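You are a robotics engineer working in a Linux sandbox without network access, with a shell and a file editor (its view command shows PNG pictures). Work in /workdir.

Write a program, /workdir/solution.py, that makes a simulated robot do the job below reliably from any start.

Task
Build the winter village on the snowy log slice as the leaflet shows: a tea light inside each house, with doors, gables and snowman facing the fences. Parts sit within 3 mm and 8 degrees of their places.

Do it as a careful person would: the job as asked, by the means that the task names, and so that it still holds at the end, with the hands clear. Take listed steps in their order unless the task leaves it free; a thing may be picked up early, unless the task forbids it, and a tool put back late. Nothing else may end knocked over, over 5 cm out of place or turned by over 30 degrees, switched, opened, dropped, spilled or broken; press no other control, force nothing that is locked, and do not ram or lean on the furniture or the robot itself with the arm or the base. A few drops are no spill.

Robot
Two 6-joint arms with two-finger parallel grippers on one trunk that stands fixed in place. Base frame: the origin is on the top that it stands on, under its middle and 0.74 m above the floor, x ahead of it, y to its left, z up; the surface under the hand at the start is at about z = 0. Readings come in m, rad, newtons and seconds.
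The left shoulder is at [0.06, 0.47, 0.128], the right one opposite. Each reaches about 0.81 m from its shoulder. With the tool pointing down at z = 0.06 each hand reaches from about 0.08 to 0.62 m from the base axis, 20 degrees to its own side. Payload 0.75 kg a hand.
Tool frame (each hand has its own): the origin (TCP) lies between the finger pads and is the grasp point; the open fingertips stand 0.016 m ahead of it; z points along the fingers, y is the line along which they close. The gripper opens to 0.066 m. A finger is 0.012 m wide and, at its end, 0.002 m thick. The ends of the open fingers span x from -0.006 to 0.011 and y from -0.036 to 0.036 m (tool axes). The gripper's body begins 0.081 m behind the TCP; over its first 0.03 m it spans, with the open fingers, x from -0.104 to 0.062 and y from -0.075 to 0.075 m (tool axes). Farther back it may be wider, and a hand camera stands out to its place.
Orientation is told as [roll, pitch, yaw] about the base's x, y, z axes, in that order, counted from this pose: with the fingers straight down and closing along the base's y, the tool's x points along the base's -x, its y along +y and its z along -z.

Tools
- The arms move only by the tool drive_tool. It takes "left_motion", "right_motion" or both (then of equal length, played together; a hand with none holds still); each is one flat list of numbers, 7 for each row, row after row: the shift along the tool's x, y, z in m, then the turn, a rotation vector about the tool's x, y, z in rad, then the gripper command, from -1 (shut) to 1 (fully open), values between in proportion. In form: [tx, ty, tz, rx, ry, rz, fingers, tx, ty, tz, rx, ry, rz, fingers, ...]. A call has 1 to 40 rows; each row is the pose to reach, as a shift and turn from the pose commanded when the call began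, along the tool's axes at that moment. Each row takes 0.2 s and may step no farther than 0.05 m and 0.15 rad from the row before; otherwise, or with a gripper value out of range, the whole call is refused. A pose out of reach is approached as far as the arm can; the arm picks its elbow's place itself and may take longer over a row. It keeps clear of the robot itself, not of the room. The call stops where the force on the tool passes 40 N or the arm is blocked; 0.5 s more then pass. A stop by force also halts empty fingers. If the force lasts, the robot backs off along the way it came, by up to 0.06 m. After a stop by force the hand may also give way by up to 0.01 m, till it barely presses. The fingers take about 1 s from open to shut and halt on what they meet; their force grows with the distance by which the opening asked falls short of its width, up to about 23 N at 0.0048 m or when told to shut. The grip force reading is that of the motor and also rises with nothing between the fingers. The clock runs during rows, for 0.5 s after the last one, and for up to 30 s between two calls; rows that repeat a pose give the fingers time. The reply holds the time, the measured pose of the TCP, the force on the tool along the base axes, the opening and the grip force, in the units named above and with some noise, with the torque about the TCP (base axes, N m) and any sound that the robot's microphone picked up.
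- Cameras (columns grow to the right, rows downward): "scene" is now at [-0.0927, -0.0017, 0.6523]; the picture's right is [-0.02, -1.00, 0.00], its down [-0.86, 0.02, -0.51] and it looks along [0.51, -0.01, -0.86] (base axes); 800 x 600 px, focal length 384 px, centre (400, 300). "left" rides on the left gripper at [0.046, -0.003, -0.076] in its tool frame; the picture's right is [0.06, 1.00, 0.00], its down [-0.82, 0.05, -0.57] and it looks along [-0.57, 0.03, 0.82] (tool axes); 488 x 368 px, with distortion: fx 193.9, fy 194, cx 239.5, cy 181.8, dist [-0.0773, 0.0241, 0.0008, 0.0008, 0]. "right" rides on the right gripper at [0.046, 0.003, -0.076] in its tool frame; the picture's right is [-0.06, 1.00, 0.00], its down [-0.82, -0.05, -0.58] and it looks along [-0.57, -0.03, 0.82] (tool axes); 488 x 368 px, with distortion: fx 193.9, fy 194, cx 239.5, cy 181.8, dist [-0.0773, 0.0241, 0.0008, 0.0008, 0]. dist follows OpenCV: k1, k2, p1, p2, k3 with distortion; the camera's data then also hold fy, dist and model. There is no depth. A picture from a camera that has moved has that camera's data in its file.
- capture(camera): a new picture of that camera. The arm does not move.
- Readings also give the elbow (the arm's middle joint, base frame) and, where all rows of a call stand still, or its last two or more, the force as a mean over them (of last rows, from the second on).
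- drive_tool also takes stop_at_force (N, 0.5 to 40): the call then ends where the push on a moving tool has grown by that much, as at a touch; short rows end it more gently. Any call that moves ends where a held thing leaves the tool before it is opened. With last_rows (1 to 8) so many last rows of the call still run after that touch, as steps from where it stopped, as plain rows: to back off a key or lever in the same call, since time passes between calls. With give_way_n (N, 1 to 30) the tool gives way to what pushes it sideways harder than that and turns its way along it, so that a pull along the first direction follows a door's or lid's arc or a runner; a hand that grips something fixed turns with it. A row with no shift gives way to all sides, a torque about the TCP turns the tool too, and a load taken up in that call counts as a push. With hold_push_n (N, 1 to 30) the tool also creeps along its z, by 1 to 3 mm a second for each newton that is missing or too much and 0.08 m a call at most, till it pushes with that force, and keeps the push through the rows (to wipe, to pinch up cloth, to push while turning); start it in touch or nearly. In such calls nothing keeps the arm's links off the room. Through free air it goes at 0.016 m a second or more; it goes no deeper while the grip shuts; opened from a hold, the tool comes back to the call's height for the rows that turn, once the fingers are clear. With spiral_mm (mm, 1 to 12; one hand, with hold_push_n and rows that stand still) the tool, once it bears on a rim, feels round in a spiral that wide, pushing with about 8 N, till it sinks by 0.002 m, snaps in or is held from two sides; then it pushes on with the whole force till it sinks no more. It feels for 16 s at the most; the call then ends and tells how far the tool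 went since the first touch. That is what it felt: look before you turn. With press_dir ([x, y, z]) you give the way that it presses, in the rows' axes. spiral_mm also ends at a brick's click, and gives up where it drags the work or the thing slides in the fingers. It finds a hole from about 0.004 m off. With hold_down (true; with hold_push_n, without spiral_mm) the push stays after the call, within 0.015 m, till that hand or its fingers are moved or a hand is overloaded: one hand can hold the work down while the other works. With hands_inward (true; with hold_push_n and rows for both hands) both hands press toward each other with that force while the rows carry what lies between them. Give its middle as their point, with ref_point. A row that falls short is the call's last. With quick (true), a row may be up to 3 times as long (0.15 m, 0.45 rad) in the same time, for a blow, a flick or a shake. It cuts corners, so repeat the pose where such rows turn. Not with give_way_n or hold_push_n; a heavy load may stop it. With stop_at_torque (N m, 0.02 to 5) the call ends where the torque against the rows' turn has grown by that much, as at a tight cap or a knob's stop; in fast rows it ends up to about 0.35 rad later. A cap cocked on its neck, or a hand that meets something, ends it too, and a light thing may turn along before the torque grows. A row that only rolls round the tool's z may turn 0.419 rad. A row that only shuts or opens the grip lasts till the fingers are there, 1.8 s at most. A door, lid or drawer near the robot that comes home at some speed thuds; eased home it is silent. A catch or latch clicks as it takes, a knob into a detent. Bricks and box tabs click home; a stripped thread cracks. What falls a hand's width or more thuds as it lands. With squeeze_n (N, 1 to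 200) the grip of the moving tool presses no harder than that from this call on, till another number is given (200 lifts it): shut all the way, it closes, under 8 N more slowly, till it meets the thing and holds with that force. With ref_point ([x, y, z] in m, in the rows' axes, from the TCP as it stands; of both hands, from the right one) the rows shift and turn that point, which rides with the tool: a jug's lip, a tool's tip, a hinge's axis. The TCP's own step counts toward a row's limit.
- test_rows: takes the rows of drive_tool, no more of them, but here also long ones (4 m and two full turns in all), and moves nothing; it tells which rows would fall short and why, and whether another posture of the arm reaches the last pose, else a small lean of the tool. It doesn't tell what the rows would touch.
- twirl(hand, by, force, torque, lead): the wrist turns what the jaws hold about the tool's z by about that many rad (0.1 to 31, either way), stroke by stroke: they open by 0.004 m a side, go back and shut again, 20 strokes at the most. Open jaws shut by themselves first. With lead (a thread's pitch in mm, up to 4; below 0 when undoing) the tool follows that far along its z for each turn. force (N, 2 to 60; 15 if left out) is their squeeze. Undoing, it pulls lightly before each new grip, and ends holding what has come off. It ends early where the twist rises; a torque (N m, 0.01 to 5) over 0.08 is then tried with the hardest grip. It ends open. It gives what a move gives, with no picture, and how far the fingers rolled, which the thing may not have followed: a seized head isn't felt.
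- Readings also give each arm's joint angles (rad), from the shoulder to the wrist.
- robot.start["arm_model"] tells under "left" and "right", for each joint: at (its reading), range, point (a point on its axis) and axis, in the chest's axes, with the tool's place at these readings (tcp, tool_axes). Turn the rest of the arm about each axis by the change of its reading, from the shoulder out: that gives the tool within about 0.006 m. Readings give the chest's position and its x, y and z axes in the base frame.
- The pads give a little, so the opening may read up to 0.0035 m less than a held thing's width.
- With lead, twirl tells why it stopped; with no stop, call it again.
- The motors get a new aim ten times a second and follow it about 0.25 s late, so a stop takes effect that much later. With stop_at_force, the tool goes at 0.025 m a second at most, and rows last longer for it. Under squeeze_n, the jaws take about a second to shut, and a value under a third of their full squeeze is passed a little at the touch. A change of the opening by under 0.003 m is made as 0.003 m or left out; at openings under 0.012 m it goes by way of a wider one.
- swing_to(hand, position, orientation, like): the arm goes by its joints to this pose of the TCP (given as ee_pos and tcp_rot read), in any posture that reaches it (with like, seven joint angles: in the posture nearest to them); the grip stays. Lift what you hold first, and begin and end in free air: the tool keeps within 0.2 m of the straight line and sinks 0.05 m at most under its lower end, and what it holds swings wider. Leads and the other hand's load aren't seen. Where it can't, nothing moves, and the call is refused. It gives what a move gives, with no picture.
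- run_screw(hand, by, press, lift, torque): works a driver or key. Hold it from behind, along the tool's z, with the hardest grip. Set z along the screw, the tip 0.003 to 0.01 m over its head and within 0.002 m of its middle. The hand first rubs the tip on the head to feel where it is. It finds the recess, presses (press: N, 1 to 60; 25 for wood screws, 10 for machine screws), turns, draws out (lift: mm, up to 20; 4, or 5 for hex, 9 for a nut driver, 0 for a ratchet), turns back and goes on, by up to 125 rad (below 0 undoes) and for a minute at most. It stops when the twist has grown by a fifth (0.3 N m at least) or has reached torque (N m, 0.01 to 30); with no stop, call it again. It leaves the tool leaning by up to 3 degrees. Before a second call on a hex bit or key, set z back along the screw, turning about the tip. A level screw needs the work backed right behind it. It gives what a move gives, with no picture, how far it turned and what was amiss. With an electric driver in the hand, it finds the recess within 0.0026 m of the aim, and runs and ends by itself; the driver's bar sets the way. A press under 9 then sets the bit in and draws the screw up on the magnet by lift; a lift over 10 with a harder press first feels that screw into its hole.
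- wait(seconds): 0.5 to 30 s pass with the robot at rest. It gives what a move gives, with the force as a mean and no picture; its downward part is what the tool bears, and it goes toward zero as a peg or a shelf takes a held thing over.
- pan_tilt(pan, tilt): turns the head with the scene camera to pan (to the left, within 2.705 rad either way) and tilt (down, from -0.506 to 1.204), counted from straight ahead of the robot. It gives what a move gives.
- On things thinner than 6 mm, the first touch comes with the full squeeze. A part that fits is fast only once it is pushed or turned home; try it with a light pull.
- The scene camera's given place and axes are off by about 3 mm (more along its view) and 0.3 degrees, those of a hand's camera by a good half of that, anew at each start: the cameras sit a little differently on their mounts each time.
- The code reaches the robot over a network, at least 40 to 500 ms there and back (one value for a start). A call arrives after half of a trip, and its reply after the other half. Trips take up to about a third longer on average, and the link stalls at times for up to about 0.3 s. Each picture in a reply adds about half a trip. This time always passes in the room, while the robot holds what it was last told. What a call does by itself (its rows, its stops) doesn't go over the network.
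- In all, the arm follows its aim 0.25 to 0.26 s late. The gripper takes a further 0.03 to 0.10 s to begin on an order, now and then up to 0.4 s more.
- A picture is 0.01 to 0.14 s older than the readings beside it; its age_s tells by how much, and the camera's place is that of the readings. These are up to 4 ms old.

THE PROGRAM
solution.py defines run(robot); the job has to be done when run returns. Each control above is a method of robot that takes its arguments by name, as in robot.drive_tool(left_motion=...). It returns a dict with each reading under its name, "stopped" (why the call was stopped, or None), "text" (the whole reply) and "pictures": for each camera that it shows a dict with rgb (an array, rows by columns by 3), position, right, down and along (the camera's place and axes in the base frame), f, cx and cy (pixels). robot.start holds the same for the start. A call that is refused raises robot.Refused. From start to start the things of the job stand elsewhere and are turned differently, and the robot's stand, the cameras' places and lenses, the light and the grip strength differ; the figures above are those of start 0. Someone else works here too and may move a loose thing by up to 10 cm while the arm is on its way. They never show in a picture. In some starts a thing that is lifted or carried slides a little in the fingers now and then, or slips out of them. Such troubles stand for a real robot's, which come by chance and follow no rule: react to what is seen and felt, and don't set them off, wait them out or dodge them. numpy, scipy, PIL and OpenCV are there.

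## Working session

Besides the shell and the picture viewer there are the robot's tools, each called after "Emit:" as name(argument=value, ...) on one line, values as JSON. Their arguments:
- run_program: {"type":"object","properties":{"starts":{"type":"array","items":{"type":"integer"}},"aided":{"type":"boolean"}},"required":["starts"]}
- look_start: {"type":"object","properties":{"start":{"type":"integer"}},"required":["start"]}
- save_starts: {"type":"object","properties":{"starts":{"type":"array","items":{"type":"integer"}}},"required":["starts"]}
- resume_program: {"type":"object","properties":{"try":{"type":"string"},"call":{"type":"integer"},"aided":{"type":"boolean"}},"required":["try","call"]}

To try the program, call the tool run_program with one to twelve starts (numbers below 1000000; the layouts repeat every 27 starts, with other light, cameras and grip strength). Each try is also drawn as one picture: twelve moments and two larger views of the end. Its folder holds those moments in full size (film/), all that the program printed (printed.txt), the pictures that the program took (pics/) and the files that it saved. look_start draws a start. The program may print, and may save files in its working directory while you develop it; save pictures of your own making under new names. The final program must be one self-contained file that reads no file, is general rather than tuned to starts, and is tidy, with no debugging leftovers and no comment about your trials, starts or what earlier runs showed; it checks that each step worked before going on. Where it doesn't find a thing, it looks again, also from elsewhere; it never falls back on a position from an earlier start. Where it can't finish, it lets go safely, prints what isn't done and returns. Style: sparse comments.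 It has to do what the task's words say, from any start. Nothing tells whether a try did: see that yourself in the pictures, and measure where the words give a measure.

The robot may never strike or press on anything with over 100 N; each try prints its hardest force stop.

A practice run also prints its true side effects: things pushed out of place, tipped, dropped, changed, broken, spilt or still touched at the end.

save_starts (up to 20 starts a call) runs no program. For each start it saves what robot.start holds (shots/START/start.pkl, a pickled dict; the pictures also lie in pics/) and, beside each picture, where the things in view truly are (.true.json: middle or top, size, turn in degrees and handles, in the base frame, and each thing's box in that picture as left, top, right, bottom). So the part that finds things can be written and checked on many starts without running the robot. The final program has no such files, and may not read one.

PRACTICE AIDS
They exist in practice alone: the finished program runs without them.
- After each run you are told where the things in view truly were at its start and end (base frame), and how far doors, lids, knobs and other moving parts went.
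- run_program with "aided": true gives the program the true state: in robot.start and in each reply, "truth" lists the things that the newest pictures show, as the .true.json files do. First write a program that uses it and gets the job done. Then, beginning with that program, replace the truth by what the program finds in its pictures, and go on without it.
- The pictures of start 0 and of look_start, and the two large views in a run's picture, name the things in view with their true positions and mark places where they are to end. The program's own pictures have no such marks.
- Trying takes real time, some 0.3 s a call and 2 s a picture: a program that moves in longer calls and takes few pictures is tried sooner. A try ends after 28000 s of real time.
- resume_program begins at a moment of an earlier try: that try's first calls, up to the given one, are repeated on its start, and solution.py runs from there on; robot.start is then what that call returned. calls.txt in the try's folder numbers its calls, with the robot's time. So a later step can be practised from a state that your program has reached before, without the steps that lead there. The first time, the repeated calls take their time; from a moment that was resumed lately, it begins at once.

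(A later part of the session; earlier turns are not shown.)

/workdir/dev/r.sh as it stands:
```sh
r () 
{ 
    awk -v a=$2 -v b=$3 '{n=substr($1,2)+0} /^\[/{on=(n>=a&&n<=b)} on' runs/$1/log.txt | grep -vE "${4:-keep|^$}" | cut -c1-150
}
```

Emit:
run_program(starts=[111,112,113,115,117,118,143,146])

```text
start 111: the program ran to its end; ended at 1046 s after 655 calls; force stops 0; side effects: none; picture: runs/025_start111/film.png
truly, at the start (base frame, m): snowy log slice middle [0.33, 0.0, 0.027], turned -90.0 degrees; battery tea light middle [0.199, 0.419, 0.018], turned 119.0 degrees; red cottage middle [0.458, 0.354, 0.035], turned -24.0 degrees; red gabled roof middle [0.451, -0.353, 0.032], turned -91.0 degrees; battery tea light middle [0.14, 0.275, 0.018], turned 149.0 degrees; white chapel middle [0.42, 0.272, 0.035], turned -170.0 degrees; white gabled roof middle [0.42, -0.265, 0.032], turned -100.0 degrees; battery tea light middle [0.127, 0.173, 0.018], turned -149.0 degrees; blue cottage middle [0.286, 0.344, 0.035], turned 105.0 degrees; blue gabled roof middle [0.348, -0.331, 0.032], turned 88.0 degrees; clock tower middle [0.446, 0.182, 0.058], turned 168.0 degrees; tower spire middle [0.449, -0.192, 0.041], turned -86.0 degrees; green village fir middle [0.278, 0.27, 0.055], turned -67.0 degrees; green village fir middle [0.348, 0.2, 0.055], turned -105.0 degrees; teal village fir middle [0.32, -0.27, 0.043], turned -90.0 degrees; picket fence middle [0.21, -0.255, 0.029], turned -90.0 degrees
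truly, at the end (base frame, m): snowy log slice middle [0.33, 0.0, 0.027], turned -90.0 degrees; red cottage middle [0.349, 0.089, 0.059], turned -90.0 degrees; red gabled roof middle [0.349, 0.089, 0.095], turned -90.0 degrees; white chapel middle [0.389, 0.013, 0.059], turned -90.0 degrees; white gabled roof middle [0.389, 0.013, 0.095], turned -89.0 degrees; blue cottage middle [0.347, -0.094, 0.059], turned -90.0 degrees; blue gabled roof middle [0.347, -0.094, 0.095], turned 90.0 degrees; clock tower middle [0.396, -0.041, 0.078], turned -180.0 degrees; tower spire middle [0.396, -0.041, 0.143], turned -1.0 degrees; green village fir middle [0.292, 0.113, 0.075], turned -86.0 degrees; green village fir middle [0.405, 0.068, 0.075], turned -113.0 degrees; teal village fir middle [0.286, -0.108, 0.063], turned 123.0 degrees; picket fence middle [0.256, -0.048, 0.049], turned -90.0 degrees; picket fence middle [0.256, 0.048, 0.049], turned -90.0 degrees; little snowman middle [0.307, 0.022, 0.06], turned -89.0 degrees; model street lantern middle [0.312, -0.03, 0.069], turned -110.0 degrees
[656] clutter 268
END calls 656 wall 1478 in calls 1387

start 112: the program ran to its end; ended at 1118 s after 666 calls; force stops 0; side effects: none; picture: runs/025_start112/film.png
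truly, at the start (base frame, m): snowy log slice middle [0.33, 0.0, 0.027], turned -90.0 degrees; battery tea light middle [0.131, 0.297, 0.018], turned 23.0 degrees; red cottage middle [0.489, 0.393, 0.031], turned 85.0 degrees; red gabled roof middle [0.44, -0.418, 0.026], turned -97.0 degrees; battery tea light middle [0.209, 0.269, 0.03], turned -179.0 degrees; white chapel middle [0.395, 0.304, 0.035], turned 101.0 degrees; white gabled roof middle [0.404, -0.316, 0.032], turned -114.0 degrees; battery tea light middle [0.177, 0.0, 0.03], turned -18.0 degrees; blue cottage middle [0.295, 0.34, 0.035], turned -154.0 degrees; blue gabled roof middle [0.32, -0.355, 0.032], turned -10.0 degrees; clock tower middle [0.385, 0.187, 0.058], turned -61.0 degrees; tower spire middle [0.386, -0.19, 0.041], turned -94.0 degrees; green village fir middle [0.32, 0.275, 0.055], turned -90.0 degrees; green village fir middle [0.31, 0.205, 0.055], turned -90.0 degrees; teal village fir middle [0.293, -0.28, 0.043], turned -31.0 degrees; picket fence middle [0.21, -0.255, 0.029], turned -90.0 degrees
truly, at the end (base frame, m): snowy log slice middle [0.33, 0.0, 0.027], turned -90.0 degrees; red cottage middle [0.349, 0.089, 0.059], turned -90.0 degrees; red gabled roof middle [0.349, 0.089, 0.095], turned 90.0 degrees; white chapel middle [0.389, 0.012, 0.059], turned -90.0 degrees; white gabled roof middle [0.389, 0.012, 0.095], turned -89.0 degrees; blue cottage middle [0.347, -0.093, 0.059], turned -90.0 degrees; blue gabled roof middle [0.347, -0.093, 0.095], turned 90.0 degrees; clock tower middle [0.396, -0.042, 0.078], turned -179.0 degrees; tower spire middle [0.397, -0.042, 0.143], turned 180.0 degrees; green village fir middle [0.292, 0.112, 0.075], turned 44.0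 degrees; green village fir middle [0.405, 0.068, 0.075], turned 109.0 degrees; teal village fir middle [0.287, -0.108, 0.063], turned -13.0 degrees; picket fence middle [0.256, -0.047, 0.049], turned -90.0 degrees; picket fence middle [0.256, 0.048, 0.049], turned -90.0 degrees; little snowman middle [0.308, 0.022, 0.06], turned -89.0 degrees; model street lantern middle [0.312, -0.03, 0.069], turned -57.0 degrees
[667] clutter 308
END calls 667 wall 1703 in calls 1599

start 113: the program ran to its end; ended at 917 s after 613 calls; force stops 0; side effects: none; picture: runs/025_start113/film.png
truly, at the start (base frame, m): snowy log slice middle [0.33, 0.0, 0.027], turned -90.0 degrees; battery tea light middle [0.206, 0.396, 0.03], turned 132.0 degrees; red cottage middle [0.38, 0.25, 0.035], turned 167.0 degrees; red gabled roof middle [0.44, -0.371, 0.032], turned 68.0 degrees; battery tea light middle [0.235, 0.242, 0.03], turned -92.0 degrees; white chapel middle [0.468, 0.261, 0.035], turned -99.0 degrees; white gabled roof middle [0.42, -0.265, 0.032], turned -100.0 degrees; battery tea light middle [0.127, 0.252, 0.018], turned 149.0 degrees; blue cottage middle [0.333, 0.384, 0.035], turned 54.0 degrees; blue gabled roof middle [0.32, -0.355, 0.032], turned -10.0 degrees; clock tower middle [0.425, 0.195, 0.058], turned -90.0 degrees; tower spire middle [0.418, -0.188, 0.041], turned -130.0 degrees; green village fir middle [0.3, 0.305, 0.055], turned 153.0 degrees; green village fir middle [0.31, 0.205, 0.055], turned -90.0 degrees; teal village fir middle [0.32, -0.27, 0.043], turned -90.0 degrees; picket fence middle [0.21, -0.255, 0.029], turned -90.0 degrees
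truly, at the end (base frame, m): snowy log slice middle [0.33, 0.0, 0.027], turned -90.0 degrees; red cottage middle [0.348, 0.088, 0.059], turned -90.0 degrees; red gabled roof middle [0.348, 0.089, 0.095], turned -90.0 degrees; white chapel middle [0.388, 0.012, 0.059], turned -90.0 degrees; white gabled roof middle [0.388, 0.013, 0.095], turned -90.0 degrees; blue cottage middle [0.346, -0.094, 0.059], turned -90.0 degrees; blue gabled roof middle [0.346, -0.094, 0.095], turned 90.0 degrees; clock tower middle [0.396, -0.042, 0.078], turned -90.0 degrees; tower spire middle [0.396, -0.042, 0.143], turned -92.0 degrees; green village fir middle [0.292, 0.112, 0.075], turned -84.0 degrees; green village fir middle [0.404, 0.068, 0.075], turned 95.0 degrees; teal village fir middle [0.286, -0.108, 0.063], turned 131.0 degrees; picket fence middle [0.256, 0.049, 0.049], turned -90.0 degrees; picket fence middle [0.256, -0.047, 0.049], turned -90.0 degrees; little snowman middle [0.308, 0.022, 0.06], turned -89.0 degrees; model street lantern middle [0.312, -0.03, 0.069], turned -61.0 degrees
[614] clutter 284
END calls 614 wall 1306 in calls 1216

start 115: the program ran to its end; ended at 1026 s after 678 calls; force stops 0; side effects: none; picture: runs/025_start115/film.png
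truly, at the start (base frame, m): snowy log slice middle [0.33, 0.0, 0.027], turned -90.0 degrees; battery tea light middle [0.146, 0.312, 0.024], turned 150.0 degrees; red cottage middle [0.473, 0.375, 0.035], turned -35.0 degrees; red gabled roof middle [0.463, -0.371, 0.032], turned -18.0 degrees; battery tea light middle [0.242, 0.381, 0.03], turned 160.0 degrees; white chapel middle [0.45, 0.253, 0.035], turned 111.0 degrees; white gabled roof middle [0.383, -0.42, 0.027], turned -155.0 degrees; battery tea light middle [0.18, 0.002, 0.03], turned -119.0 degrees; blue cottage middle [0.32, 0.355, 0.035], turned -82.0 degrees; blue gabled roof middle [0.288, -0.415, 0.027], turned -68.0 degrees; clock tower middle [0.425, 0.195, 0.058], turned -90.0 degrees; tower spire middle [0.365, -0.189, 0.041], turned -156.0 degrees; green village fir middle [0.271, 0.282, 0.055], turned -22.0 degrees; green village fir middle [0.36, 0.208, 0.055], turned -29.0 degrees; teal village fir middle [0.326, -0.304, 0.043], turned 71.0 degrees; picket fence middle [0.21, -0.255, 0.029], turned -90.0 degrees
truly, at the end (base frame, m): snowy log slice middle [0.33, 0.0, 0.027], turned -90.0 degrees; red cottage middle [0.349, 0.089, 0.059], turned -90.0 degrees; red gabled roof middle [0.349, 0.088, 0.095], turned -90.0 degrees; white chapel middle [0.389, 0.013, 0.059], turned -90.0 degrees; white gabled roof middle [0.388, 0.012, 0.095], turned -90.0 degrees; blue cottage middle [0.347, -0.093, 0.059], turned -90.0 degrees; blue gabled roof middle [0.347, -0.094, 0.095], turned 90.0 degrees; clock tower middle [0.396, -0.042, 0.078], turned -90.0 degrees; tower spire middle [0.397, -0.041, 0.143], turned -91.0 degrees; green village fir middle [0.293, 0.112, 0.075], turned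 120.0 degrees; green village fir middle [0.405, 0.068, 0.075], turned -37.0 degrees; teal village fir middle [0.287, -0.108, 0.063], turned -57.0 degrees; picket fence middle [0.256, 0.049, 0.049], turned -90.0 degrees; picket fence middle [0.256, -0.047, 0.049], turned -90.0 degrees; little snowman middle [0.308, 0.022, 0.06], turned -90.0 degrees; model street lantern middle [0.313, -0.03, 0.069], turned -96.0 degrees
[679] clutter 268
END calls 679 wall 1491 in calls 1372

start 117: the program ran to its end; ended at 1161 s after 649 calls; force stops 0; side effects: none; picture: runs/025_start117/film.png
truly, at the start (base frame, m): snowy log slice middle [0.33, 0.0, 0.027], turned -90.0 degrees; battery tea light middle [0.17, 0.312, 0.03], turned 22.0 degrees; red cottage middle [0.403, 0.388, 0.035], turned 55.0 degrees; red gabled roof middle [0.449, -0.349, 0.032], turned -53.0 degrees; battery tea light middle [0.242, 0.268, 0.03], turned -70.0 degrees; white chapel middle [0.461, 0.272, 0.035], turned -142.0 degrees; white gabled roof middle [0.42, -0.265, 0.032], turned -100.0 degrees; battery tea light middle [0.17, -0.075, 0.03], turned 79.0 degrees; blue cottage middle [0.479, 0.362, 0.035], turned 103.0 degrees; blue gabled roof middle [0.303, -0.382, 0.032], turned 97.0 degrees; clock tower middle [0.346, 0.193, 0.058], turned -23.0 degrees; tower spire middle [0.43, -0.185, 0.041], turned -70.0 degrees; green village fir middle [0.277, 0.367, 0.055], turned 94.0 degrees; green village fir middle [0.283, 0.198, 0.055], turned 167.0 degrees; teal village fir middle [0.362, -0.349, 0.043], turned 109.0 degrees; picket fence middle [0.21, -0.255, 0.029], turned -90.0 degrees
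truly, at the end (base frame, m): snowy log slice middle [0.33, 0.001, 0.027], turned -90.0 degrees; red cottage middle [0.347, 0.088, 0.059], turned -90.0 degrees; red gabled roof middle [0.347, 0.088, 0.095], turned -90.0 degrees; white chapel middle [0.388, 0.013, 0.059], turned -90.0 degrees; white gabled roof middle [0.388, 0.013, 0.095], turned -90.0 degrees; blue cottage middle [0.346, -0.093, 0.059], turned -90.0 degrees; blue gabled roof middle [0.346, -0.092, 0.095], turned -90.0 degrees; clock tower middle [0.396, -0.041, 0.078], turned 1.0 degrees; tower spire middle [0.396, -0.041, 0.143], turned 1.0 degrees; green village fir middle [0.292, 0.113, 0.075], turned -136.0 degrees; green village fir middle [0.404, 0.069, 0.075], turned 161.0 degrees; teal village fir middle [0.286, -0.107, 0.063], turned -10.0 degrees; picket fence middle [0.256, -0.047, 0.049], turned -89.0 degrees; picket fence middle [0.256, 0.048, 0.049], turned -90.0 degrees; little snowman middle [0.307, 0.023, 0.06], turned -89.0 degrees; model street lantern middle [0.312, -0.029, 0.069], turned -104.0 degrees
[650] clutter 244
END calls 650 wall 1784 in calls 1688

start 118: the program ran to its end; ended at 1158 s after 643 calls; force stops 0; side effects: none; picture: runs/025_start118/film.png
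truly, at the start (base frame, m): snowy log slice middle [0.33, 0.0, 0.027], turned -90.0 degrees; battery tea light middle [0.192, 0.363, 0.03], turned 145.0 degrees; red cottage middle [0.4, 0.359, 0.035], turned -66.0 degrees; red gabled roof middle [0.448, -0.421, 0.026], turned -84.0 degrees; battery tea light middle [0.164, 0.023, 0.03], turned -66.0 degrees; white chapel middle [0.491, 0.364, 0.032], turned 127.0 degrees; white gabled roof middle [0.458, -0.286, 0.032], turned -88.0 degrees; battery tea light middle [0.166, 0.189, 0.03], turned -120.0 degrees; blue cottage middle [0.292, 0.382, 0.035], turned 139.0 degrees; blue gabled roof middle [0.301, -0.334, 0.032], turned 155.0 degrees; clock tower middle [0.386, 0.207, 0.058], turned 85.0 degrees; tower spire middle [0.382, -0.186, 0.041], turned -174.0 degrees; green village fir middle [0.434, 0.281, 0.055], turned 21.0 degrees; green village fir middle [0.31, 0.205, 0.055], turned -90.0 degrees; teal village fir middle [0.395, -0.242, 0.043], turned -122.0 degrees; picket fence middle [0.21, -0.255, 0.029], turned -90.0 degrees
truly, at the end (base frame, m): snowy log slice middle [0.33, -0.001, 0.027], turned -90.0 degrees; red cottage middle [0.348, 0.088, 0.059], turned -90.0 degrees; red gabled roof middle [0.347, 0.088, 0.095], turned 90.0 degrees; white chapel middle [0.388, 0.012, 0.059], turned -90.0 degrees; white gabled roof middle [0.388, 0.012, 0.095], turned -90.0 degrees; blue cottage middle [0.346, -0.095, 0.059], turned -89.0 degrees; blue gabled roof middle [0.346, -0.095, 0.095], turned -89.0 degrees; clock tower middle [0.396, -0.042, 0.078], turned 90.0 degrees; tower spire middle [0.396, -0.042, 0.143], turned 180.0 degrees; green village fir middle [0.405, 0.067, 0.075], turned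 -165.0 degrees; green village fir middle [0.292, 0.112, 0.075], turned -109.0 degrees; teal village fir middle [0.286, -0.109, 0.063], turned 111.0 degrees; picket fence middle [0.256, -0.049, 0.049], turned -90.0 degrees; picket fence middle [0.257, 0.048, 0.049], turned -90.0 degrees; little snowman middle [0.307, 0.022, 0.06], turned -90.0 degrees; model street lantern middle [0.312, -0.031, 0.069], turned -111.0 degrees
[644] clutter 211
END calls 644 wall 1681 in calls 1593

start 143: the program ran to its end; ended at 986 s after 643 calls; force stops 0; side effects: none; picture: runs/025_start143/film.png
truly, at the start (base frame, m): snowy log slice middle [0.33, 0.0, 0.027], turned -90.0 degrees; battery tea light middle [0.188, 0.391, 0.03], turned 42.0 degrees; red cottage middle [0.495, 0.351, 0.032], turned 148.0 degrees; red gabled roof middle [0.464, -0.367, 0.032], turned 42.0 degrees; battery tea light middle [0.178, 0.279, 0.03], turned 169.0 degrees; white chapel middle [0.502, 0.251, 0.03], turned -169.0 degrees; white gabled roof middle [0.479, -0.264, 0.032], turned -144.0 degrees; battery tea light middle [0.264, 0.433, 0.017], turned 179.0 degrees; blue cottage middle [0.353, 0.357, 0.035], turned 77.0 degrees; blue gabled roof middle [0.274, -0.366, 0.032], turned 133.0 degrees; clock tower middle [0.425, 0.195, 0.058], turned -90.0 degrees; tower spire middle [0.397, -0.201, 0.041], turned -14.0 degrees; green village fir middle [0.289, 0.282, 0.055], turned -104.0 degrees; green village fir middle [0.36, 0.203, 0.055], turned 98.0 degrees; teal village fir middle [0.32, -0.27, 0.043], turned -90.0 degrees; picket fence middle [0.21, -0.255, 0.029], turned -90.0 degrees
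truly, at the end (base frame, m): snowy log slice middle [0.33, 0.0, 0.027], turned -90.0 degrees; red cottage middle [0.348, 0.088, 0.059], turned -90.0 degrees; red gabled roof middle [0.348, 0.089, 0.095], turned -90.0 degrees; white chapel middle [0.389, 0.012, 0.059], turned -90.0 degrees; white gabled roof middle [0.389, 0.013, 0.095], turned -90.0 degrees; blue cottage middle [0.347, -0.093, 0.059], turned -90.0 degrees; blue gabled roof middle [0.347, -0.093, 0.095], turned -89.0 degrees; clock tower middle [0.396, -0.042, 0.078], turned -90.0 degrees; tower spire middle [0.396, -0.042, 0.143], turned 90.0 degrees; green village fir middle [0.292, 0.112, 0.075], turned -134.0 degrees; green village fir middle [0.404, 0.068, 0.075], turned 93.0 degrees; teal village fir middle [0.286, -0.108, 0.063], turned 128.0 degrees; picket fence middle [0.256, -0.048, 0.049], turned -90.0 degrees; picket fence middle [0.256, 0.049, 0.049], turned -90.0 degrees; little snowman middle [0.307, 0.022, 0.06], turned -90.0 degrees; model street lantern middle [0.312, -0.03, 0.069], turned -48.0 degrees
[644] clutter 288
END calls 644 wall 1402 in calls 1320

start 146: the program ran to its end; ended at 756 s after 410 calls; force stops 0; side effects: none; picture: runs/025_start146/film.png
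truly, at the start (base frame, m): snowy log slice middle [0.33, 0.0, 0.027], turned -90.0 degrees; battery tea light middle [0.143, 0.328, 0.024], turned -68.0 degrees; red cottage middle [0.497, 0.363, 0.031], turned -42.0 degrees; red gabled roof middle [0.501, -0.405, 0.025], turned 170.0 degrees; battery tea light middle [0.134, 0.201, 0.018], turned -112.0 degrees; white chapel middle [0.398, 0.277, 0.035], turned 136.0 degrees; white gabled roof middle [0.42, -0.265, 0.032], turned -100.0 degrees; battery tea light middle [0.163, 0.129, 0.03], turned 16.0 degrees; blue cottage middle [0.333, 0.372, 0.035], turned 54.0 degrees; blue gabled roof middle [0.307, -0.399, 0.032], turned 66.0 degrees; clock tower middle [0.425, 0.195, 0.058], turned -90.0 degrees; tower spire middle [0.43, -0.185, 0.041], turned -70.0 degrees; green village fir middle [0.275, 0.266, 0.055], turned -135.0 degrees; green village fir middle [0.28, 0.201, 0.055], turned 9.0 degrees; teal village fir middle [0.284, -0.296, 0.043], turned 170.0 degrees; picket fence middle [0.21, -0.255, 0.029], turned -90.0 degrees
truly, at the end (base frame, m): snowy log slice middle [0.33, 0.0, 0.027], turned -90.0 degrees; battery tea light middle [0.346, -0.095, 0.05], turned 94.0 degrees; red cottage middle [0.348, 0.088, 0.059], turned -90.0 degrees; red gabled roof middle [0.348, 0.088, 0.095], turned -90.0 degrees; white chapel middle [0.388, 0.011, 0.059], turned -90.0 degrees; white gabled roof middle [0.387, 0.011, 0.095], turned -90.0 degrees; blue cottage middle [0.347, -0.095, 0.059], turned -90.0 degrees; blue gabled roof middle [0.335, -0.48, 0.014], turned -31.0 degrees; clock tower middle [0.425, 0.195, 0.058], turned -90.0 degrees; tower spire middle [0.43, -0.185, 0.041], turned -70.0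 degrees; green village fir middle [0.275, 0.266, 0.055], turned -135.0 degrees; green village fir middle [0.28, 0.201, 0.055], turned 9.0 degrees; teal village fir middle [0.284, -0.296, 0.043], turned 170.0 degrees; picket fence middle [0.21, -0.255, 0.029], turned -90.0 degrees; picket fence middle [0.21, -0.345, 0.029], turned -90.0 degrees; little snowman middle [0.097, -0.19, 0.012], turned -43.0 degrees
Not done: the fence (right slot).
END calls 411 wall 979 in calls 894
```

```bash
cd /workdir; source dev/r.sh; grep -B1 "Setback\|Error" runs/025*/log.txt | cut -c1-200; r 025_start146 255 411 "settle\|keep\|village" | cut -c1-210 | head -90
```

```text
runs/025_start111/log.txt-[91] look tea light [0.1 0.2 0.3 0.0 -0.0 0.9] 0.59 0.59 84.72
runs/025_start111/log.txt:Setback: a pose is out of reach
--
runs/025_start113/log.txt-[40] look tea light [0.0 -0.1 0.0 0.0 0.0 0.0] 0.00 0.00 66.11
runs/025_start113/log.txt:Setback: the tea light is no longer where it was
--
runs/025_start115/log.txt-[288] PLAN 8 blue roof 1.51 True right 51.40 65.40 <285.2 -422.8 57.5 yaw -70.1 tilt 20.5> <347.2 -91.0 101.5 yaw 90.5 tilt 0.8>
runs/025_start115/log.txt:Setback: stopped in row 4 (right hand): the held thing left the tool; the commanded pose is now the measured one
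--
runs/025_start146/log.txt-[306] PLAN 8 blue roof 1.53 True right 51.20 65.20 <307.9 -397.1 63.9 yaw 66.4 tilt 0.4> <346.4 -92.0 101.9 yaw 89.7 tilt 0.9>
runs/025_start146/log.txt:Setback: stopped in row 6 (right hand): the held thing left the tool; the commanded pose is now the measured one
--
runs/025_start146/log.txt-[345] clutter 204
runs/025_start146/log.txt:Setback: no way to move the blue roof
--
runs/025_start146/log.txt-[376] clutter 212
runs/025_start146/log.txt:Setback: no way to move the blue roof
--
runs/025_start146/log.txt-[409] clutter 166
runs/025_start146/log.txt:Setback: no way to move the blue roof
[256] hold red roof [-0.1 -0.0 0.7 -0.0 0.8 0.4] 0.85 [0.2 0.0 1.0 -0.1 2.7 0.4] 0.84 same
[256] village [328.3 -0.4 42.9 -0.0 -0.0 -0.1] 0.70
[257] settle [-0.5 -0.4 1.5 0.2 0.1 0.2] [0.0 -2.3 0.0 0.0 0.0 0.0] [1.4 19.5 5.4 5.6 -1.5 -6.0]
[258] hold red roof [-0.1 -0.1 0.7 -0.1 0.5 0.3] 0.84 [0.3 0.0 0.9 -0.3 2.6 0.3] 0.85 same
[258] village [328.3 -0.4 42.4 0.1 0.0 -0.0] 0.75
[258] settle [-0.5 -0.3 0.0 0.4 -0.1 0.3] [0.0 0.0 0.0 0.0 0.0 0.0] [1.4 19.5 5.4 5.6 -1.5 -6.0]
[259] lower 2 4.50 5.30 1.60 False [348.2 86.8]
[260] lower 1 8.50 6.51 3.20 False [348.5 87.4]
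[261] lower 2 12.50 6.51 5.40 True [348.7 87.7]
[263] hold red roof [-0.5 -0.1 0.5 0.1 1.5 0.2] 0.84 [-0.3 -0.1 0.6 0.0 2.9 0.2] 0.85 new
[263] village [328.0 0.0 42.5 0.3 0.0 -0.4] 0.71
[263] PECK red roof 0 [-0.5 -0.3 0.0 0.4 -0.1 0.3] [348.3 87.9] 6.20 [0.3 -0.7 1.8 -2.1 0.4 0.1]
[267] village [328.3 -0.4 42.3 -0.1 0.1 -0.1] 0.86
[267] SEATED red roof [0.4 -0.5 1.4 1.7 -0.2 -0.1] 0.82 [0.3 0.0 0.2 -0.0 0.0 -0.0] 0.82
[267] PLAN 7 white roof 4.19 True right 66.00 65.00 <421.0 -265.6 38.0 yaw 80.2 tilt 15.0> <388.1 12.2 101.7 yaw 89.0 tilt 14.8>
[269] look white roof [-0.6 0.5 1.4 0.0 -0.0 -0.5] 0.80 0.80 126.45
[270] settle [-0.7 -2.9 1.1 -0.3 -0.1 -0.1] [0.0 -5.0 0.0 -16.8 8.3 13.4] [0.6 14.8 8.6 0.4 -3.1 1.4]
[271] settle [0.4 -0.8 1.9 0.5 -0.2 -0.2] [0.0 -4.3 0.0 -5.0 0.0 0.0] [-1.4 -19.1 5.2 -3.7 5.9 5.0]
[272] look white roof [0.5 0.4 0.5 0.0 0.0 0.1] 0.88 0.88 116.54
[273] settle [-1.9 -1.5 -3.6 0.1 0.4 -0.1] [0.0 7.8 0.0 -5.3 6.7 0.0] [-4.0 17.5 9.7 5.6 -4.9 -6.0]
[274] settle [0.9 0.5 -0.2 0.7 -0.4 -0.4] [0.0 0.0 0.0 0.0 -4.6 0.0] [-1.9 18.0 4.0 -2.5 2.7 -3.2]
[275] grip white roof [-1.4 -1.7 0.3 0.7 -1.0 0.6] 50.20 51.00
[277] hold white roof [0.5 0.2 0.4 0.5 -1.0 0.2] 0.81 [0.5 0.2 0.6 0.5 -0.8 0.2] 0.81 new
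[277] PLAN 7 white roof 3.09 True right 51.20 65.20 <418.6 -266.4 61.5 yaw 80.4 tilt 13.8> <388.3 11.5 102.2 yaw 89.3 tilt 12.8>
[279] hold white roof [0.4 -0.1 0.6 0.3 -1.0 0.0] 0.73 [0.5 -0.1 -1.7 1.9 -7.1 0.2] 0.75 same
[279] village [328.8 -0.7 42.7 0.1 0.2 -0.1] 0.76
[280] settle [0.5 0.5 -2.8 0.1 0.1 0.0] [0.0 5.1 0.0 0.0 -4.2 0.0] [-3.0 23.4 3.8 4.5 -5.1 -4.0]
[281] settle [0.6 0.8 1.5 0.5 -0.2 -0.1] [0.0 -2.3 0.0 0.0 -4.5 0.0] [-2.1 19.1 7.7 3.1 -8.3 -1.4]
[282] hold white roof [0.3 -0.3 0.6 -0.3 -0.7 0.9] 0.60 [-0.1 0.1 -2.8 1.7 -7.4 0.5] 0.58 same
[282] village [328.4 -0.8 43.2 -0.0 0.2 -0.0] 0.77
[282] settle [0.5 1.0 -0.1 0.9 -1.1 0.8] [0.0 0.0 0.0 0.0 -4.9 -15.2] [-2.1 19.1 7.7 3.1 -8.3 -1.4]
[283] settle [-1.1 -0.9 0.1 0.4 -0.7 0.5] [0.0 0.0 0.0 0.0 6.1 -7.8] [-1.8 19.9 2.3 2.4 -0.7 -6.0]
[284] settle [-1.1 -0.6 0.1 0.4 -0.6 0.3] [0.0 0.0 0.0 2.4 4.9 -5.5] [-2.0 19.6 2.0 3.6 7.7 -6.0]
[285] settle [0.5 0.8 -0.1 0.8 -0.9 -0.1] [0.0 0.0 0.0 0.0 -4.5 0.0] [-2.0 18.6 2.7 3.3 1.4 -2.2]
[286] settle [-0.8 -1.0 0.1 0.2 -0.5 -0.3] [0.0 0.0 0.0 0.0 5.5 5.0] [-1.8 19.5 -3.7 1.8 -0.7 2.4]
[287] settle [1.1 0.8 -0.1 0.7 -0.9 -0.4] [0.0 0.0 0.0 0.0 -6.3 5.5] [-1.9 18.9 -3.3 0.5 0.7 6.0]
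[288] lower 1 5.11 2.29 0.40 False [387.3 10.0]
[289] lower 2 9.11 5.59 0.40 False [387.7 10.4]
[290] lower 2 13.11 6.10 4.30 True [387.6 10.3]
[292] hold white roof [0.6 -0.1 1.0 0.1 -1.1 -0.1] 0.63 [-0.3 -0.2 0.4 1.0 -5.4 1.0] 0.68 same
[292] village [328.4 -0.7 42.5 0.2 0.1 -0.3] 0.73
[292] PECK white roof 0 [1.1 0.8 -0.1 0.7 -0.9 -0.4] [388.2 11.0] 6.20 [-0.3 -0.4 0.2 -0.9 0.6 1.2]
[296] village [328.6 -0.7 42.6 0.1 0.0 -0.3] 0.76
[296] SEATED white roof [-0.2 0.3 0.5 2.1 0.6 0.6] 0.78 [-0.1 0.4 0.1 1.1 0.1 0.1] 0.75
[296] PLAN 8 blue roof 3.03 True right 66.00 65.00 <308.5 -397.3 38.6 yaw 66.4 tilt 0.6> <346.2 -92.3 101.5 yaw 89.7 tilt 0.3>
[298] look blue roof [0.4 0.9 0.9 0.0 -0.0 -0.2] 0.86 0.86 126.34
[299] settle [0.3 -2.3 0.4 -0.2 -0.4 -0.2] [-8.6 0.0 0.0 0.0 0.0 0.0] [0.6 11.1 8.4 -5.6 -7.4 5.5]
[300] settle [-0.0 -1.0 0.3 -0.3 -0.4 0.2] [0.0 0.0 0.0 -5.6 0.0 0.0] [-4.0 12.1 4.8 -3.5 -4.1 2.3]
[301] look blue roof [-0.2 0.2 0.5 0.0 -0.0 -0.0] 0.83 0.83 147.84
[302] settle [0.8 -2.0 -1.9 0.1 0.2 0.2] [-8.0 7.2 0.0 0.0 -4.1 -10.8] [0.6 15.3 4.2 -1.0 -3.3 0.0]
[303] settle [-0.2 -0.1 -0.5 0.2 0.1 0.0] [0.0 0.0 0.0 0.0 0.0 0.0] [-3.1 14.1 4.7 0.7 -4.7 -4.8]
[304] grip blue roof [-0.1 0.5 0.4 -0.2 -0.1 0.1] 50.20 51.00
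[306] hold blue roof [0.3 0.3 0.1 -0.3 -0.9 -0.0] 0.88 [0.3 0.3 0.2 -0.2 -0.9 -0.0] 0.87 new
[306] PLAN 8 blue roof 1.53 True right 51.20 65.20 <307.9 -397.1 63.9 yaw 66.4 tilt 0.4> <346.4 -92.0 101.9 yaw 89.7 tilt 0.9>
Setback: stopped in row 6 (right hand): the held thing left the tool; the commanded pose is now the measured one
[307] 
[311] find village 0.71 <328.8 -0.6 42.0 yaw -0.3 tilt 0.0>
[345] find village 0.67 <328.9 -0.3 42.3 yaw 0.0 tilt 0.1>
[345] keep white house 0.70 325.64
[345] keep white roof 0.61 806.03
[345] keep blue house 0.75 1185.92
[345] keep red house 0.68 388.71
[345] keep tower 0.68 553.59
[345] keep red roof 0.59 897.78
[345] keep tea light 1.00 0.00
[345] keep tea light 1.00 0.00
[345] keep spire 0.69 313.64
[345] keep tea light 0.63 105.03
[345] keep green fir 0.42 101.62
[345] keep teal fir 0.47 84.58
[345] keep green fir 0.41 94.29
[345] keep fence 0.45 681.22
[345] keep fence 0.45 524.12
[345] keep lamp 0.49 239.26
[345] keep snowman 0.52 285.80
[345] SEATED blue house [0.1 -0.6 -0.0 -0.1 0.2 0.1] 0.75 [0.1 -0.5 -0.0 0.0 0.1 0.1] 0.75
[345] SEATED red roof [0.1 0.3 0.9 0.9 -0.5 -0.3] 0.59 [0.1 0.2 0.8 0.6 -0.2 -0.3] 0.59
[345] SEATED white roof [-0.1 -0.3 1.8 0.5 0.2 0.8] 0.61 [0.2 -0.3 0.9 0.3 0.2 0.8] 0.60
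[345] score blue roof 1435.72
[345] found blue roof <323.7 -473.4 28.3 yaw 62.1 tilt 136.7>
[345] clutter 204
Setback: no way to move the blue roof
[345] 
[348] find village 0.71 <328.6 -0.5 42.0 yaw -0.2 tilt 0.0>
[376] find village 0.64 <328.6 -0.3 42.1 yaw 0.0 tilt 0.0>
[376] keep white house 0.71 214.20
[376] keep white roof 0.57 516.36
[376] keep blue house 0.67 391.32
[376] keep red house 0.71 272.23
[376] keep tower 0.72 471.38
```

```bash
cd /workdir; cat src/e_space.py; ls dev/*.py | tr '\n' ' '; grep -l "resting_poses\|\.plan(" dev/*.py
```

```text
# ---------------------------------------------------------------- free space

class Relief:
    """The height of whatever stands at each place, also widened by several margins."""
    CELL, CORNER, SHAPE, MARGINS = 1.5, np.array([-90, -720]), (560, 960), (0, 1.5, 3, 4.5, 7.5, 12)

    def __init__(self, heights, overhangs):
        self.heights, self.overhangs = heights, overhangs

    @classmethod
    def of_room(cls, board, village, leaflet):
        cells = level(np.indices(cls.SHAPE).reshape(2, -1).T * cls.CELL + cls.CORNER, 0)

        def within(frame, xs, ys):
            x, y, _ = apply(inv(frame), cells).T
            return (x > xs[0]) & (x < xs[1]) & (y > ys[0]) & (y < ys[1])

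        base = np.hypot(cells[:, 0] - 60, abs(cells[:, 1]) - 470)
        layers = [within(board, BOARD_X, BOARD_Y) * BOARD_HEIGHT, *[within(board, *r) * RACK_HEIGHT for r in RACKS],
                  (norm((apply(inv(village), cells)[:, :2] - [2, 0]) / SLICE_SIZE) < 1) * (BOARD_HEIGHT + SLICE_HEIGHT),
                  within(leaflet, (0, 180), (-170, 170)) * np.minimum(1.73 * (cells[:, 0] - leaflet[0, 3]), 265),
                  within(leaflet, (0, 180), (-212, 212)) * 4, np.interp(base, (58, 60, 109, 110), (220, 95, 95, 0)),
                  (~within(BOARD_POSE, (-999, 340), (-999, 640)) | (norm(cells) < 55)) * 900]
        return cls(np.max(layers, 0).reshape(cls.SHAPE).astype(np.float32), [(leaflet @ SHEET[0], SHEET[1]), WINDOW])

    def index(self, P):
        ij = np.clip((P[..., :2] - self.CORNER) / self.CELL + .5, 0, np.subtract(self.SHAPE, 1)).astype(np.int32)
        return ij[..., 0] * self.SHAPE[1] + ij[..., 1]

    def height(self, P):
        return self.heights.ravel()[self.index(P)]

    def including(self, bodies):
        heights = self.heights.copy()
        for mesh, T in bodies:
            P = apply(T, mesh.skin)
            np.maximum.at(heights.ravel(), self.index(P), P[:, 2])
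        return Relief(cv2.morphologyEx(heights, cv2.MORPH_CLOSE, np.ones((3, 3))), self.overhangs)

    def flooded(self):
        """As if a tall part might stand anywhere."""
        return Relief(np.maximum(self.heights, 110), self.overhangs)

    def shrunk(self):
        return Relief(cv2.erode(self.heights, np.ones((2, 2))) - 2.5, self.overhangs)

    @cached_property
    def widened(self):
        sizes = [2 * round(m / self.CELL) + 1 for m in self.MARGINS]
        return [cv2.dilate(self.heights, cv2.getStructuringElement(cv2.MORPH_ELLIPSE, (k, k))).ravel() for k in sizes]

    def headroom(self, P):
        """For each set of points the least distance from what overhangs the table."""
        gap, far = np.full(P.shape[:-1], 99.), P[..., 0] > 460
        for T, half in self.overhangs:
            gap[far] = np.minimum(gap[far], norm(np.maximum(abs(apply(inv(T), P[far])) - half, 0)))
        return gap.min(-1)

    def clearance(self, P, above):
        """For each set of points the widest margin by which all stay clear, or -1."""
        at, z = self.index(P), P[..., 2] - above
        margin = np.max([np.where((z > h[at]).all(-1), m, -1) for m, h in zip(self.MARGINS, self.widened)], 0)
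        return np.clip(self.headroom(P) - above / 2, -1, margin)

    def room(self, arm, q, opening, above=1.5):
        """How clear the hand stays in each posture; -1 where it touches anything or the arm itself."""
        room = np.full(len(q), -1.)
        ok = np.flatnonzero(leeway(q) > -.05)
        if len(ok):
            q = q[ok]
            T = arm.tool(q)
            hand, wrist = apply(T, HAND_POINTS), point(T, -WRIST * Z)
            elbow = arm.shoulder + point(turn(Z, q[:, 0]) @ turn(Y, q[:, 1] + ELBOW_BEND), UPPER_ARM * Z)
            apart = distance_to(hand[:, HAND_POINTS[:, 2] > -150], arm.shoulder[None], elbow) > 50
            fingers = apply(T, both(FINGER_POINTS, np.broadcast_to(opening, len(room))[ok]))
            forearm = np.linspace(elbow, wrist, 8, axis=1)
            clear = np.minimum(self.clearance(fingers, above), self.clearance(hand, above + 6) - 3)
            room[ok] = np.where(apart & (self.clearance(forearm, 55) > 10), np.maximum(clear, -1), -1)
        return room

    def passable(self, arm, q, need=7):
        """Whether the hand and what it holds stay that clear in each posture."""
        ok = self.room(arm, q, max(arm.width, arm.opening), 1 + need) >= need
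        if arm.held is not None and need and ok.any():
            ok[ok] = self.clearance(apply(arm.tool(q[ok]) @ arm.held.in_hand, arm.held.mesh.corners), 10) >= need
        return ok


def distance_to(P, a, b):
    """The least distance of each set of points from its segment."""
    P, d = P - a[:, None], (b - a)[:, None]
    return norm(P - d * np.clip((P * d).sum(-1) / (d * d).sum(-1), 0, 1)[..., None]).min(1)


def backed(T, distance):
    """The tool's pose drawn back as steeply as its fingers allow."""
    across = T[..., :3, 1]
    return shift(distance * unit(Z - across * across[..., 2:])) @ T


def raised(arm, q, height):
    T = arm.tool(q)
    up = arm.joints(backed(T, height))
    if abs(up - q).max() < .9:
        return up
    return q - SHOULDER * height / max(norm(T[:2, 3] - arm.shoulder[:2]), 300)


def route(arm, goal, relief):
    """Postures that lead to the goal: up, across and down, else by random detours."""
    def clear(a, b, need=7, grace=0, among=relief):
        return among.passable(arm, np.linspace(a, b, 4 + int(abs(b - a) @ [50, 50, 40, 20, 20, 8]))[grace:], need).all()

    if not np.isfinite(goal).all():
        raise Setback('a pose is out of reach')
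    starts, ends = ([[q, raised(arm, q, height)] for height in (0, 20, 45, 75, 110, 150)] for q in (arm.q, goal))
    starts = [way for way in starts if clear(*way, 0, 2)] or starts[:3]
    ends = [way for way in ends if clear(*way, 0)]
    for among in (relief.flooded(), relief):
        for up, down in sorted(np.ndindex(len(starts), len(ends)), key=sum):
            if clear(starts[up][1], ends[down][1], among=among):
                return starts[up][1:] + ends[down][::-1]
    trees, home = (starts[-2:], ends[-2:]), arm.pointing_down(330, 300, 230)
    for attempt in range(400 if ends else 0):
        mine, other = trees[attempt % 2], trees[1 - attempt % 2]
        way = mine[RANDOM.integers(len(mine))]
        q = way[-1] + RANDOM.random() * RANDOM.uniform(.3, 1, 6) * (home - way[-1]) + RANDOM.normal(0, .08, 6)
        if clear(q, q) and clear(way[-1], q, 1 if len(way) == 2 else 7, attempt // 25):
            mine.append(way + [q])
            nearest = min(other, key=lambda way: norm(way[-1] - q) + (len(way) == 2))
            if clear(q, nearest[-1]):
                start, end = (nearest, mine[-1]) if attempt % 2 else (mine[-1], nearest)
                return start[1:] + end[::-1]
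    arm.awkward.append(goal)
    raise Setback('no free way for the hand')


dev/b1.py dev/b2.py dev/c1.py dev/c2.py dev/c3.py dev/cache.py dev/cache2.py dev/cache3.py dev/calfit0.py dev/ch.py dev/d1.py dev/d2.py dev/d3.py dev/d4.py dev/d5.py dev/dry.py dev/dry2.py dev/dv.py dev/e1.py dev/e2.py dev/e3.py dev/ed.py dev/f2.py dev/f3.py dev/f4.py dev/f5.py dev/f6.py dev/f7.py dev/f8.py dev/fr.py dev/g1.py dev/g2.py dev/g3.py dev/gt.py dev/h1.py dev/h2.py dev/h3.py dev/h4.py dev/h5.py dev/h6.py dev/kin0.py dev/lib.py dev/m1.py dev/m10.py dev/m11.py dev/m12.py dev/m13.py dev/m14.py dev/m15.py dev/m16.py dev/m2.py dev/m3.py dev/m4.py dev/m5.py dev/m6.py dev/m7.py dev/m8.py dev/m9.py dev/meas0.py dev/names.py dev/o9.py dev/old.py dev/ov.py dev/ovs.py dev/p1.py dev/p2.py dev/p3.py dev/p4.py dev/p9.py dev/pk.py dev/pk2.py dev/q.py dev/raw.py dev/rec.py dev/se.py dev/sl.py dev/slicefit0.py dev/sn1.py dev/sn10.py dev/sn11.py dev/sn2.py dev/sn3.py dev/sn4.py dev/sn5.py dev/sn6.py dev/sn7.py dev/sn8.py dev/sn9.py dev/st.py dev/sv.py dev/t1.py dev/t10.py dev/t11.py dev/t2.py dev/t3.py dev/t4.py dev/t5.py dev/t6.py dev/t7.py dev/t8.py dev/t9.py dev/tw.py dev/tw2.py dev/tw3.py dev/u1.py dev/u2.py dev/u3.py dev/v1.py dev/v2.py dev/viz.py dev/x1.py dev/x2.py dev/x3.py dev/x4.py dev/x5.py dev/x6.py dev/x7.py dev/lib.py
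dev/p1.py
dev/p4.py
dev/p9.py
```

```bash
cd /workdir; cat dev/p4.py; echo ------; cat dev/p9.py; echo -----; cat dev/x3.py; sed -n 1,58p src/d_arm.py
```

```text
from ch import *
e=[e for e in allev('018_start23') if e['n']==168][0]
j=Job(Loose('018_start23'));sc,p=mkscene(e);j.scene=sc;p.oriented=True
for a,c in zip(j.arms,e['cal']): a.errors=c
f=lambda T:180-tilt_of(T)/DEG
for rep in range(5):
    pl=j.plan(p,4);print(pl.cost,pl.final,f(p.T@pl.grasp),f(pl.target@pl.grasp),pl.target[:3,3],pl.target[:3,2])
    if pl.final: break
    p.T=pl.target;p.rested.append(p.T);j.detours[4]+=1
------
from ch import *
import sys
lib.note=lambda *a:None
R=Replay('015_start1');j=Job(R)
for run in sys.argv[1:]:
    s,V,d=loadsv(run);s.parts=[Part(k,T) for k,T in pickle.load(open(f'/workdir/cache/found/{run}.pkl','rb'))];j.scene=s;out=[]
    for i in range(18):
        P=[p for p in s.loose() if p.kind==STEPS[i][0]]
        if not P: continue
        p=P[0];p.oriented=p.symmetry>1 or p.T[2,2]>.7 or p.family=='house';t=time.time();pl=j.plan(p,i);out.append(f'{p.family} {pl.cost:.0f}{"" if pl.final else "D"}/{time.time()-t:.0f}s');p.T=s.seat(i)[0];s.built[i]=p
    print(run,*out)
-----

PATIENCE=3
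_LIMIT=5400
# ---------------------------------------------------------------- arms

UPPER_ARM, ELBOW_BEND, FOREARM, WRIST = np.hypot(300, 59.55), np.arctan2(59.55, 300), 300, 199.7
LOWEST = np.array([-3.054, -1.815, .035, -3.054, .25, -3.054]) + .06
HIGHEST = np.array([3.054, 1.2217, 3.107, 3.054, 2.199, 3.054]) - .06
POINTING_DOWN = np.diag([-1., 1, -1])
JITTER = np.array([1.4, 1.8, 3.5, 2.2, 3.2, 2.5]) / 1000
SHAKE = np.sin(np.arange(1, 12)[:, None] * np.pi / [3, 3, 3, 3, 3, 2] + [0, 0, 0, 0, 1.57, 0]) * [3, 0, 0, 8, 12, 11] / 1000
SHOULDER, WRIST_PITCH = np.eye(6)[[1, 4]]
CALIBRATION_SPREAD = np.r_[np.array([1.2, .8, .8, 3, 1.5, 4]) * DEG, spread(2, 2, 2, .2, .2, .2), 5, 5, 2]


class Setback(Exception):
    """A step did not go as planned; the job looks again and goes on from what it finds."""


def wrap(a):
    return (a + np.pi) % (2 * np.pi) - np.pi


def forward(shoulder, q):
    q = np.moveaxis(q, -1, 0)
    waist = shift(shoulder) @ turn(Z, q[0])
    elbow = waist @ turn(Y, q[1] + ELBOW_BEND) @ shift(UPPER_ARM * Z) @ turn(Y, q[2] - ELBOW_BEND)
    return elbow @ shift(FOREARM * Z) @ turn(Z, q[3]) @ turn(Y, q[4]) @ turn(Z, q[5]) @ shift(WRIST * Z)


def inverse(shoulder, T):
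    """Joint angles, elbow up; NaN beyond reach."""
    x, y, z = np.moveaxis(point(T, -WRIST * Z) - shoulder, -1, 0)
    c = (x * x + y * y + z * z - UPPER_ARM ** 2 - FOREARM ** 2) / (2 * UPPER_ARM * FOREARM)
    bend = np.arccos(np.clip(c, -1, 1))
    waist = np.arctan2(y, x)
    lean = np.arctan2(np.hypot(x, y), z) - np.arctan2(FOREARM * np.sin(bend), UPPER_ARM + FOREARM * np.cos(bend))
    M = inv(turn(Z, waist) @ turn(Y, lean + bend)) @ T
    q = np.stack([waist, lean - ELBOW_BEND, bend + ELBOW_BEND, np.arctan2(M[..., 1, 2], M[..., 0, 2]), tilt_of(M),
                  np.arctan2(M[..., 2, 1], -M[..., 2, 0])], -1)
    return np.where((abs(c) < .96)[..., None], q, np.nan)


def leeway(q):
    """How far the joints are from their limits, and the hand's back from the forearm."""
    wrist = np.interp(abs(q[..., 5]), (2.4, 2.8), (2.07, 1.8)) - q[..., 4]
    return np.minimum(np.minimum(q - LOWEST, HIGHEST - q).min(-1), wrist)


def sag(q):
    """How far gravity moves each joint from its aim."""
    return np.array([0, .02 * np.sin(q[1] + ELBOW_BEND) + .007 * np.sin(q[1] + q[2] + q[4]), 0, 0, 0, 0])


def friction(q):
    """How far each joint's aim has to lead it before it moves."""
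    load = np.sin(q[1] + ELBOW_BEND) + .7 * np.sin(q[1] + q[2]) + .3 * np.sin(q[1] + q[2] + q[4])
    return np.array([2.3, 8 + 8.5 * max(load, 0), 5.5, 3, 4.5, 3]) / 1000


def camera_pose(picture):
```

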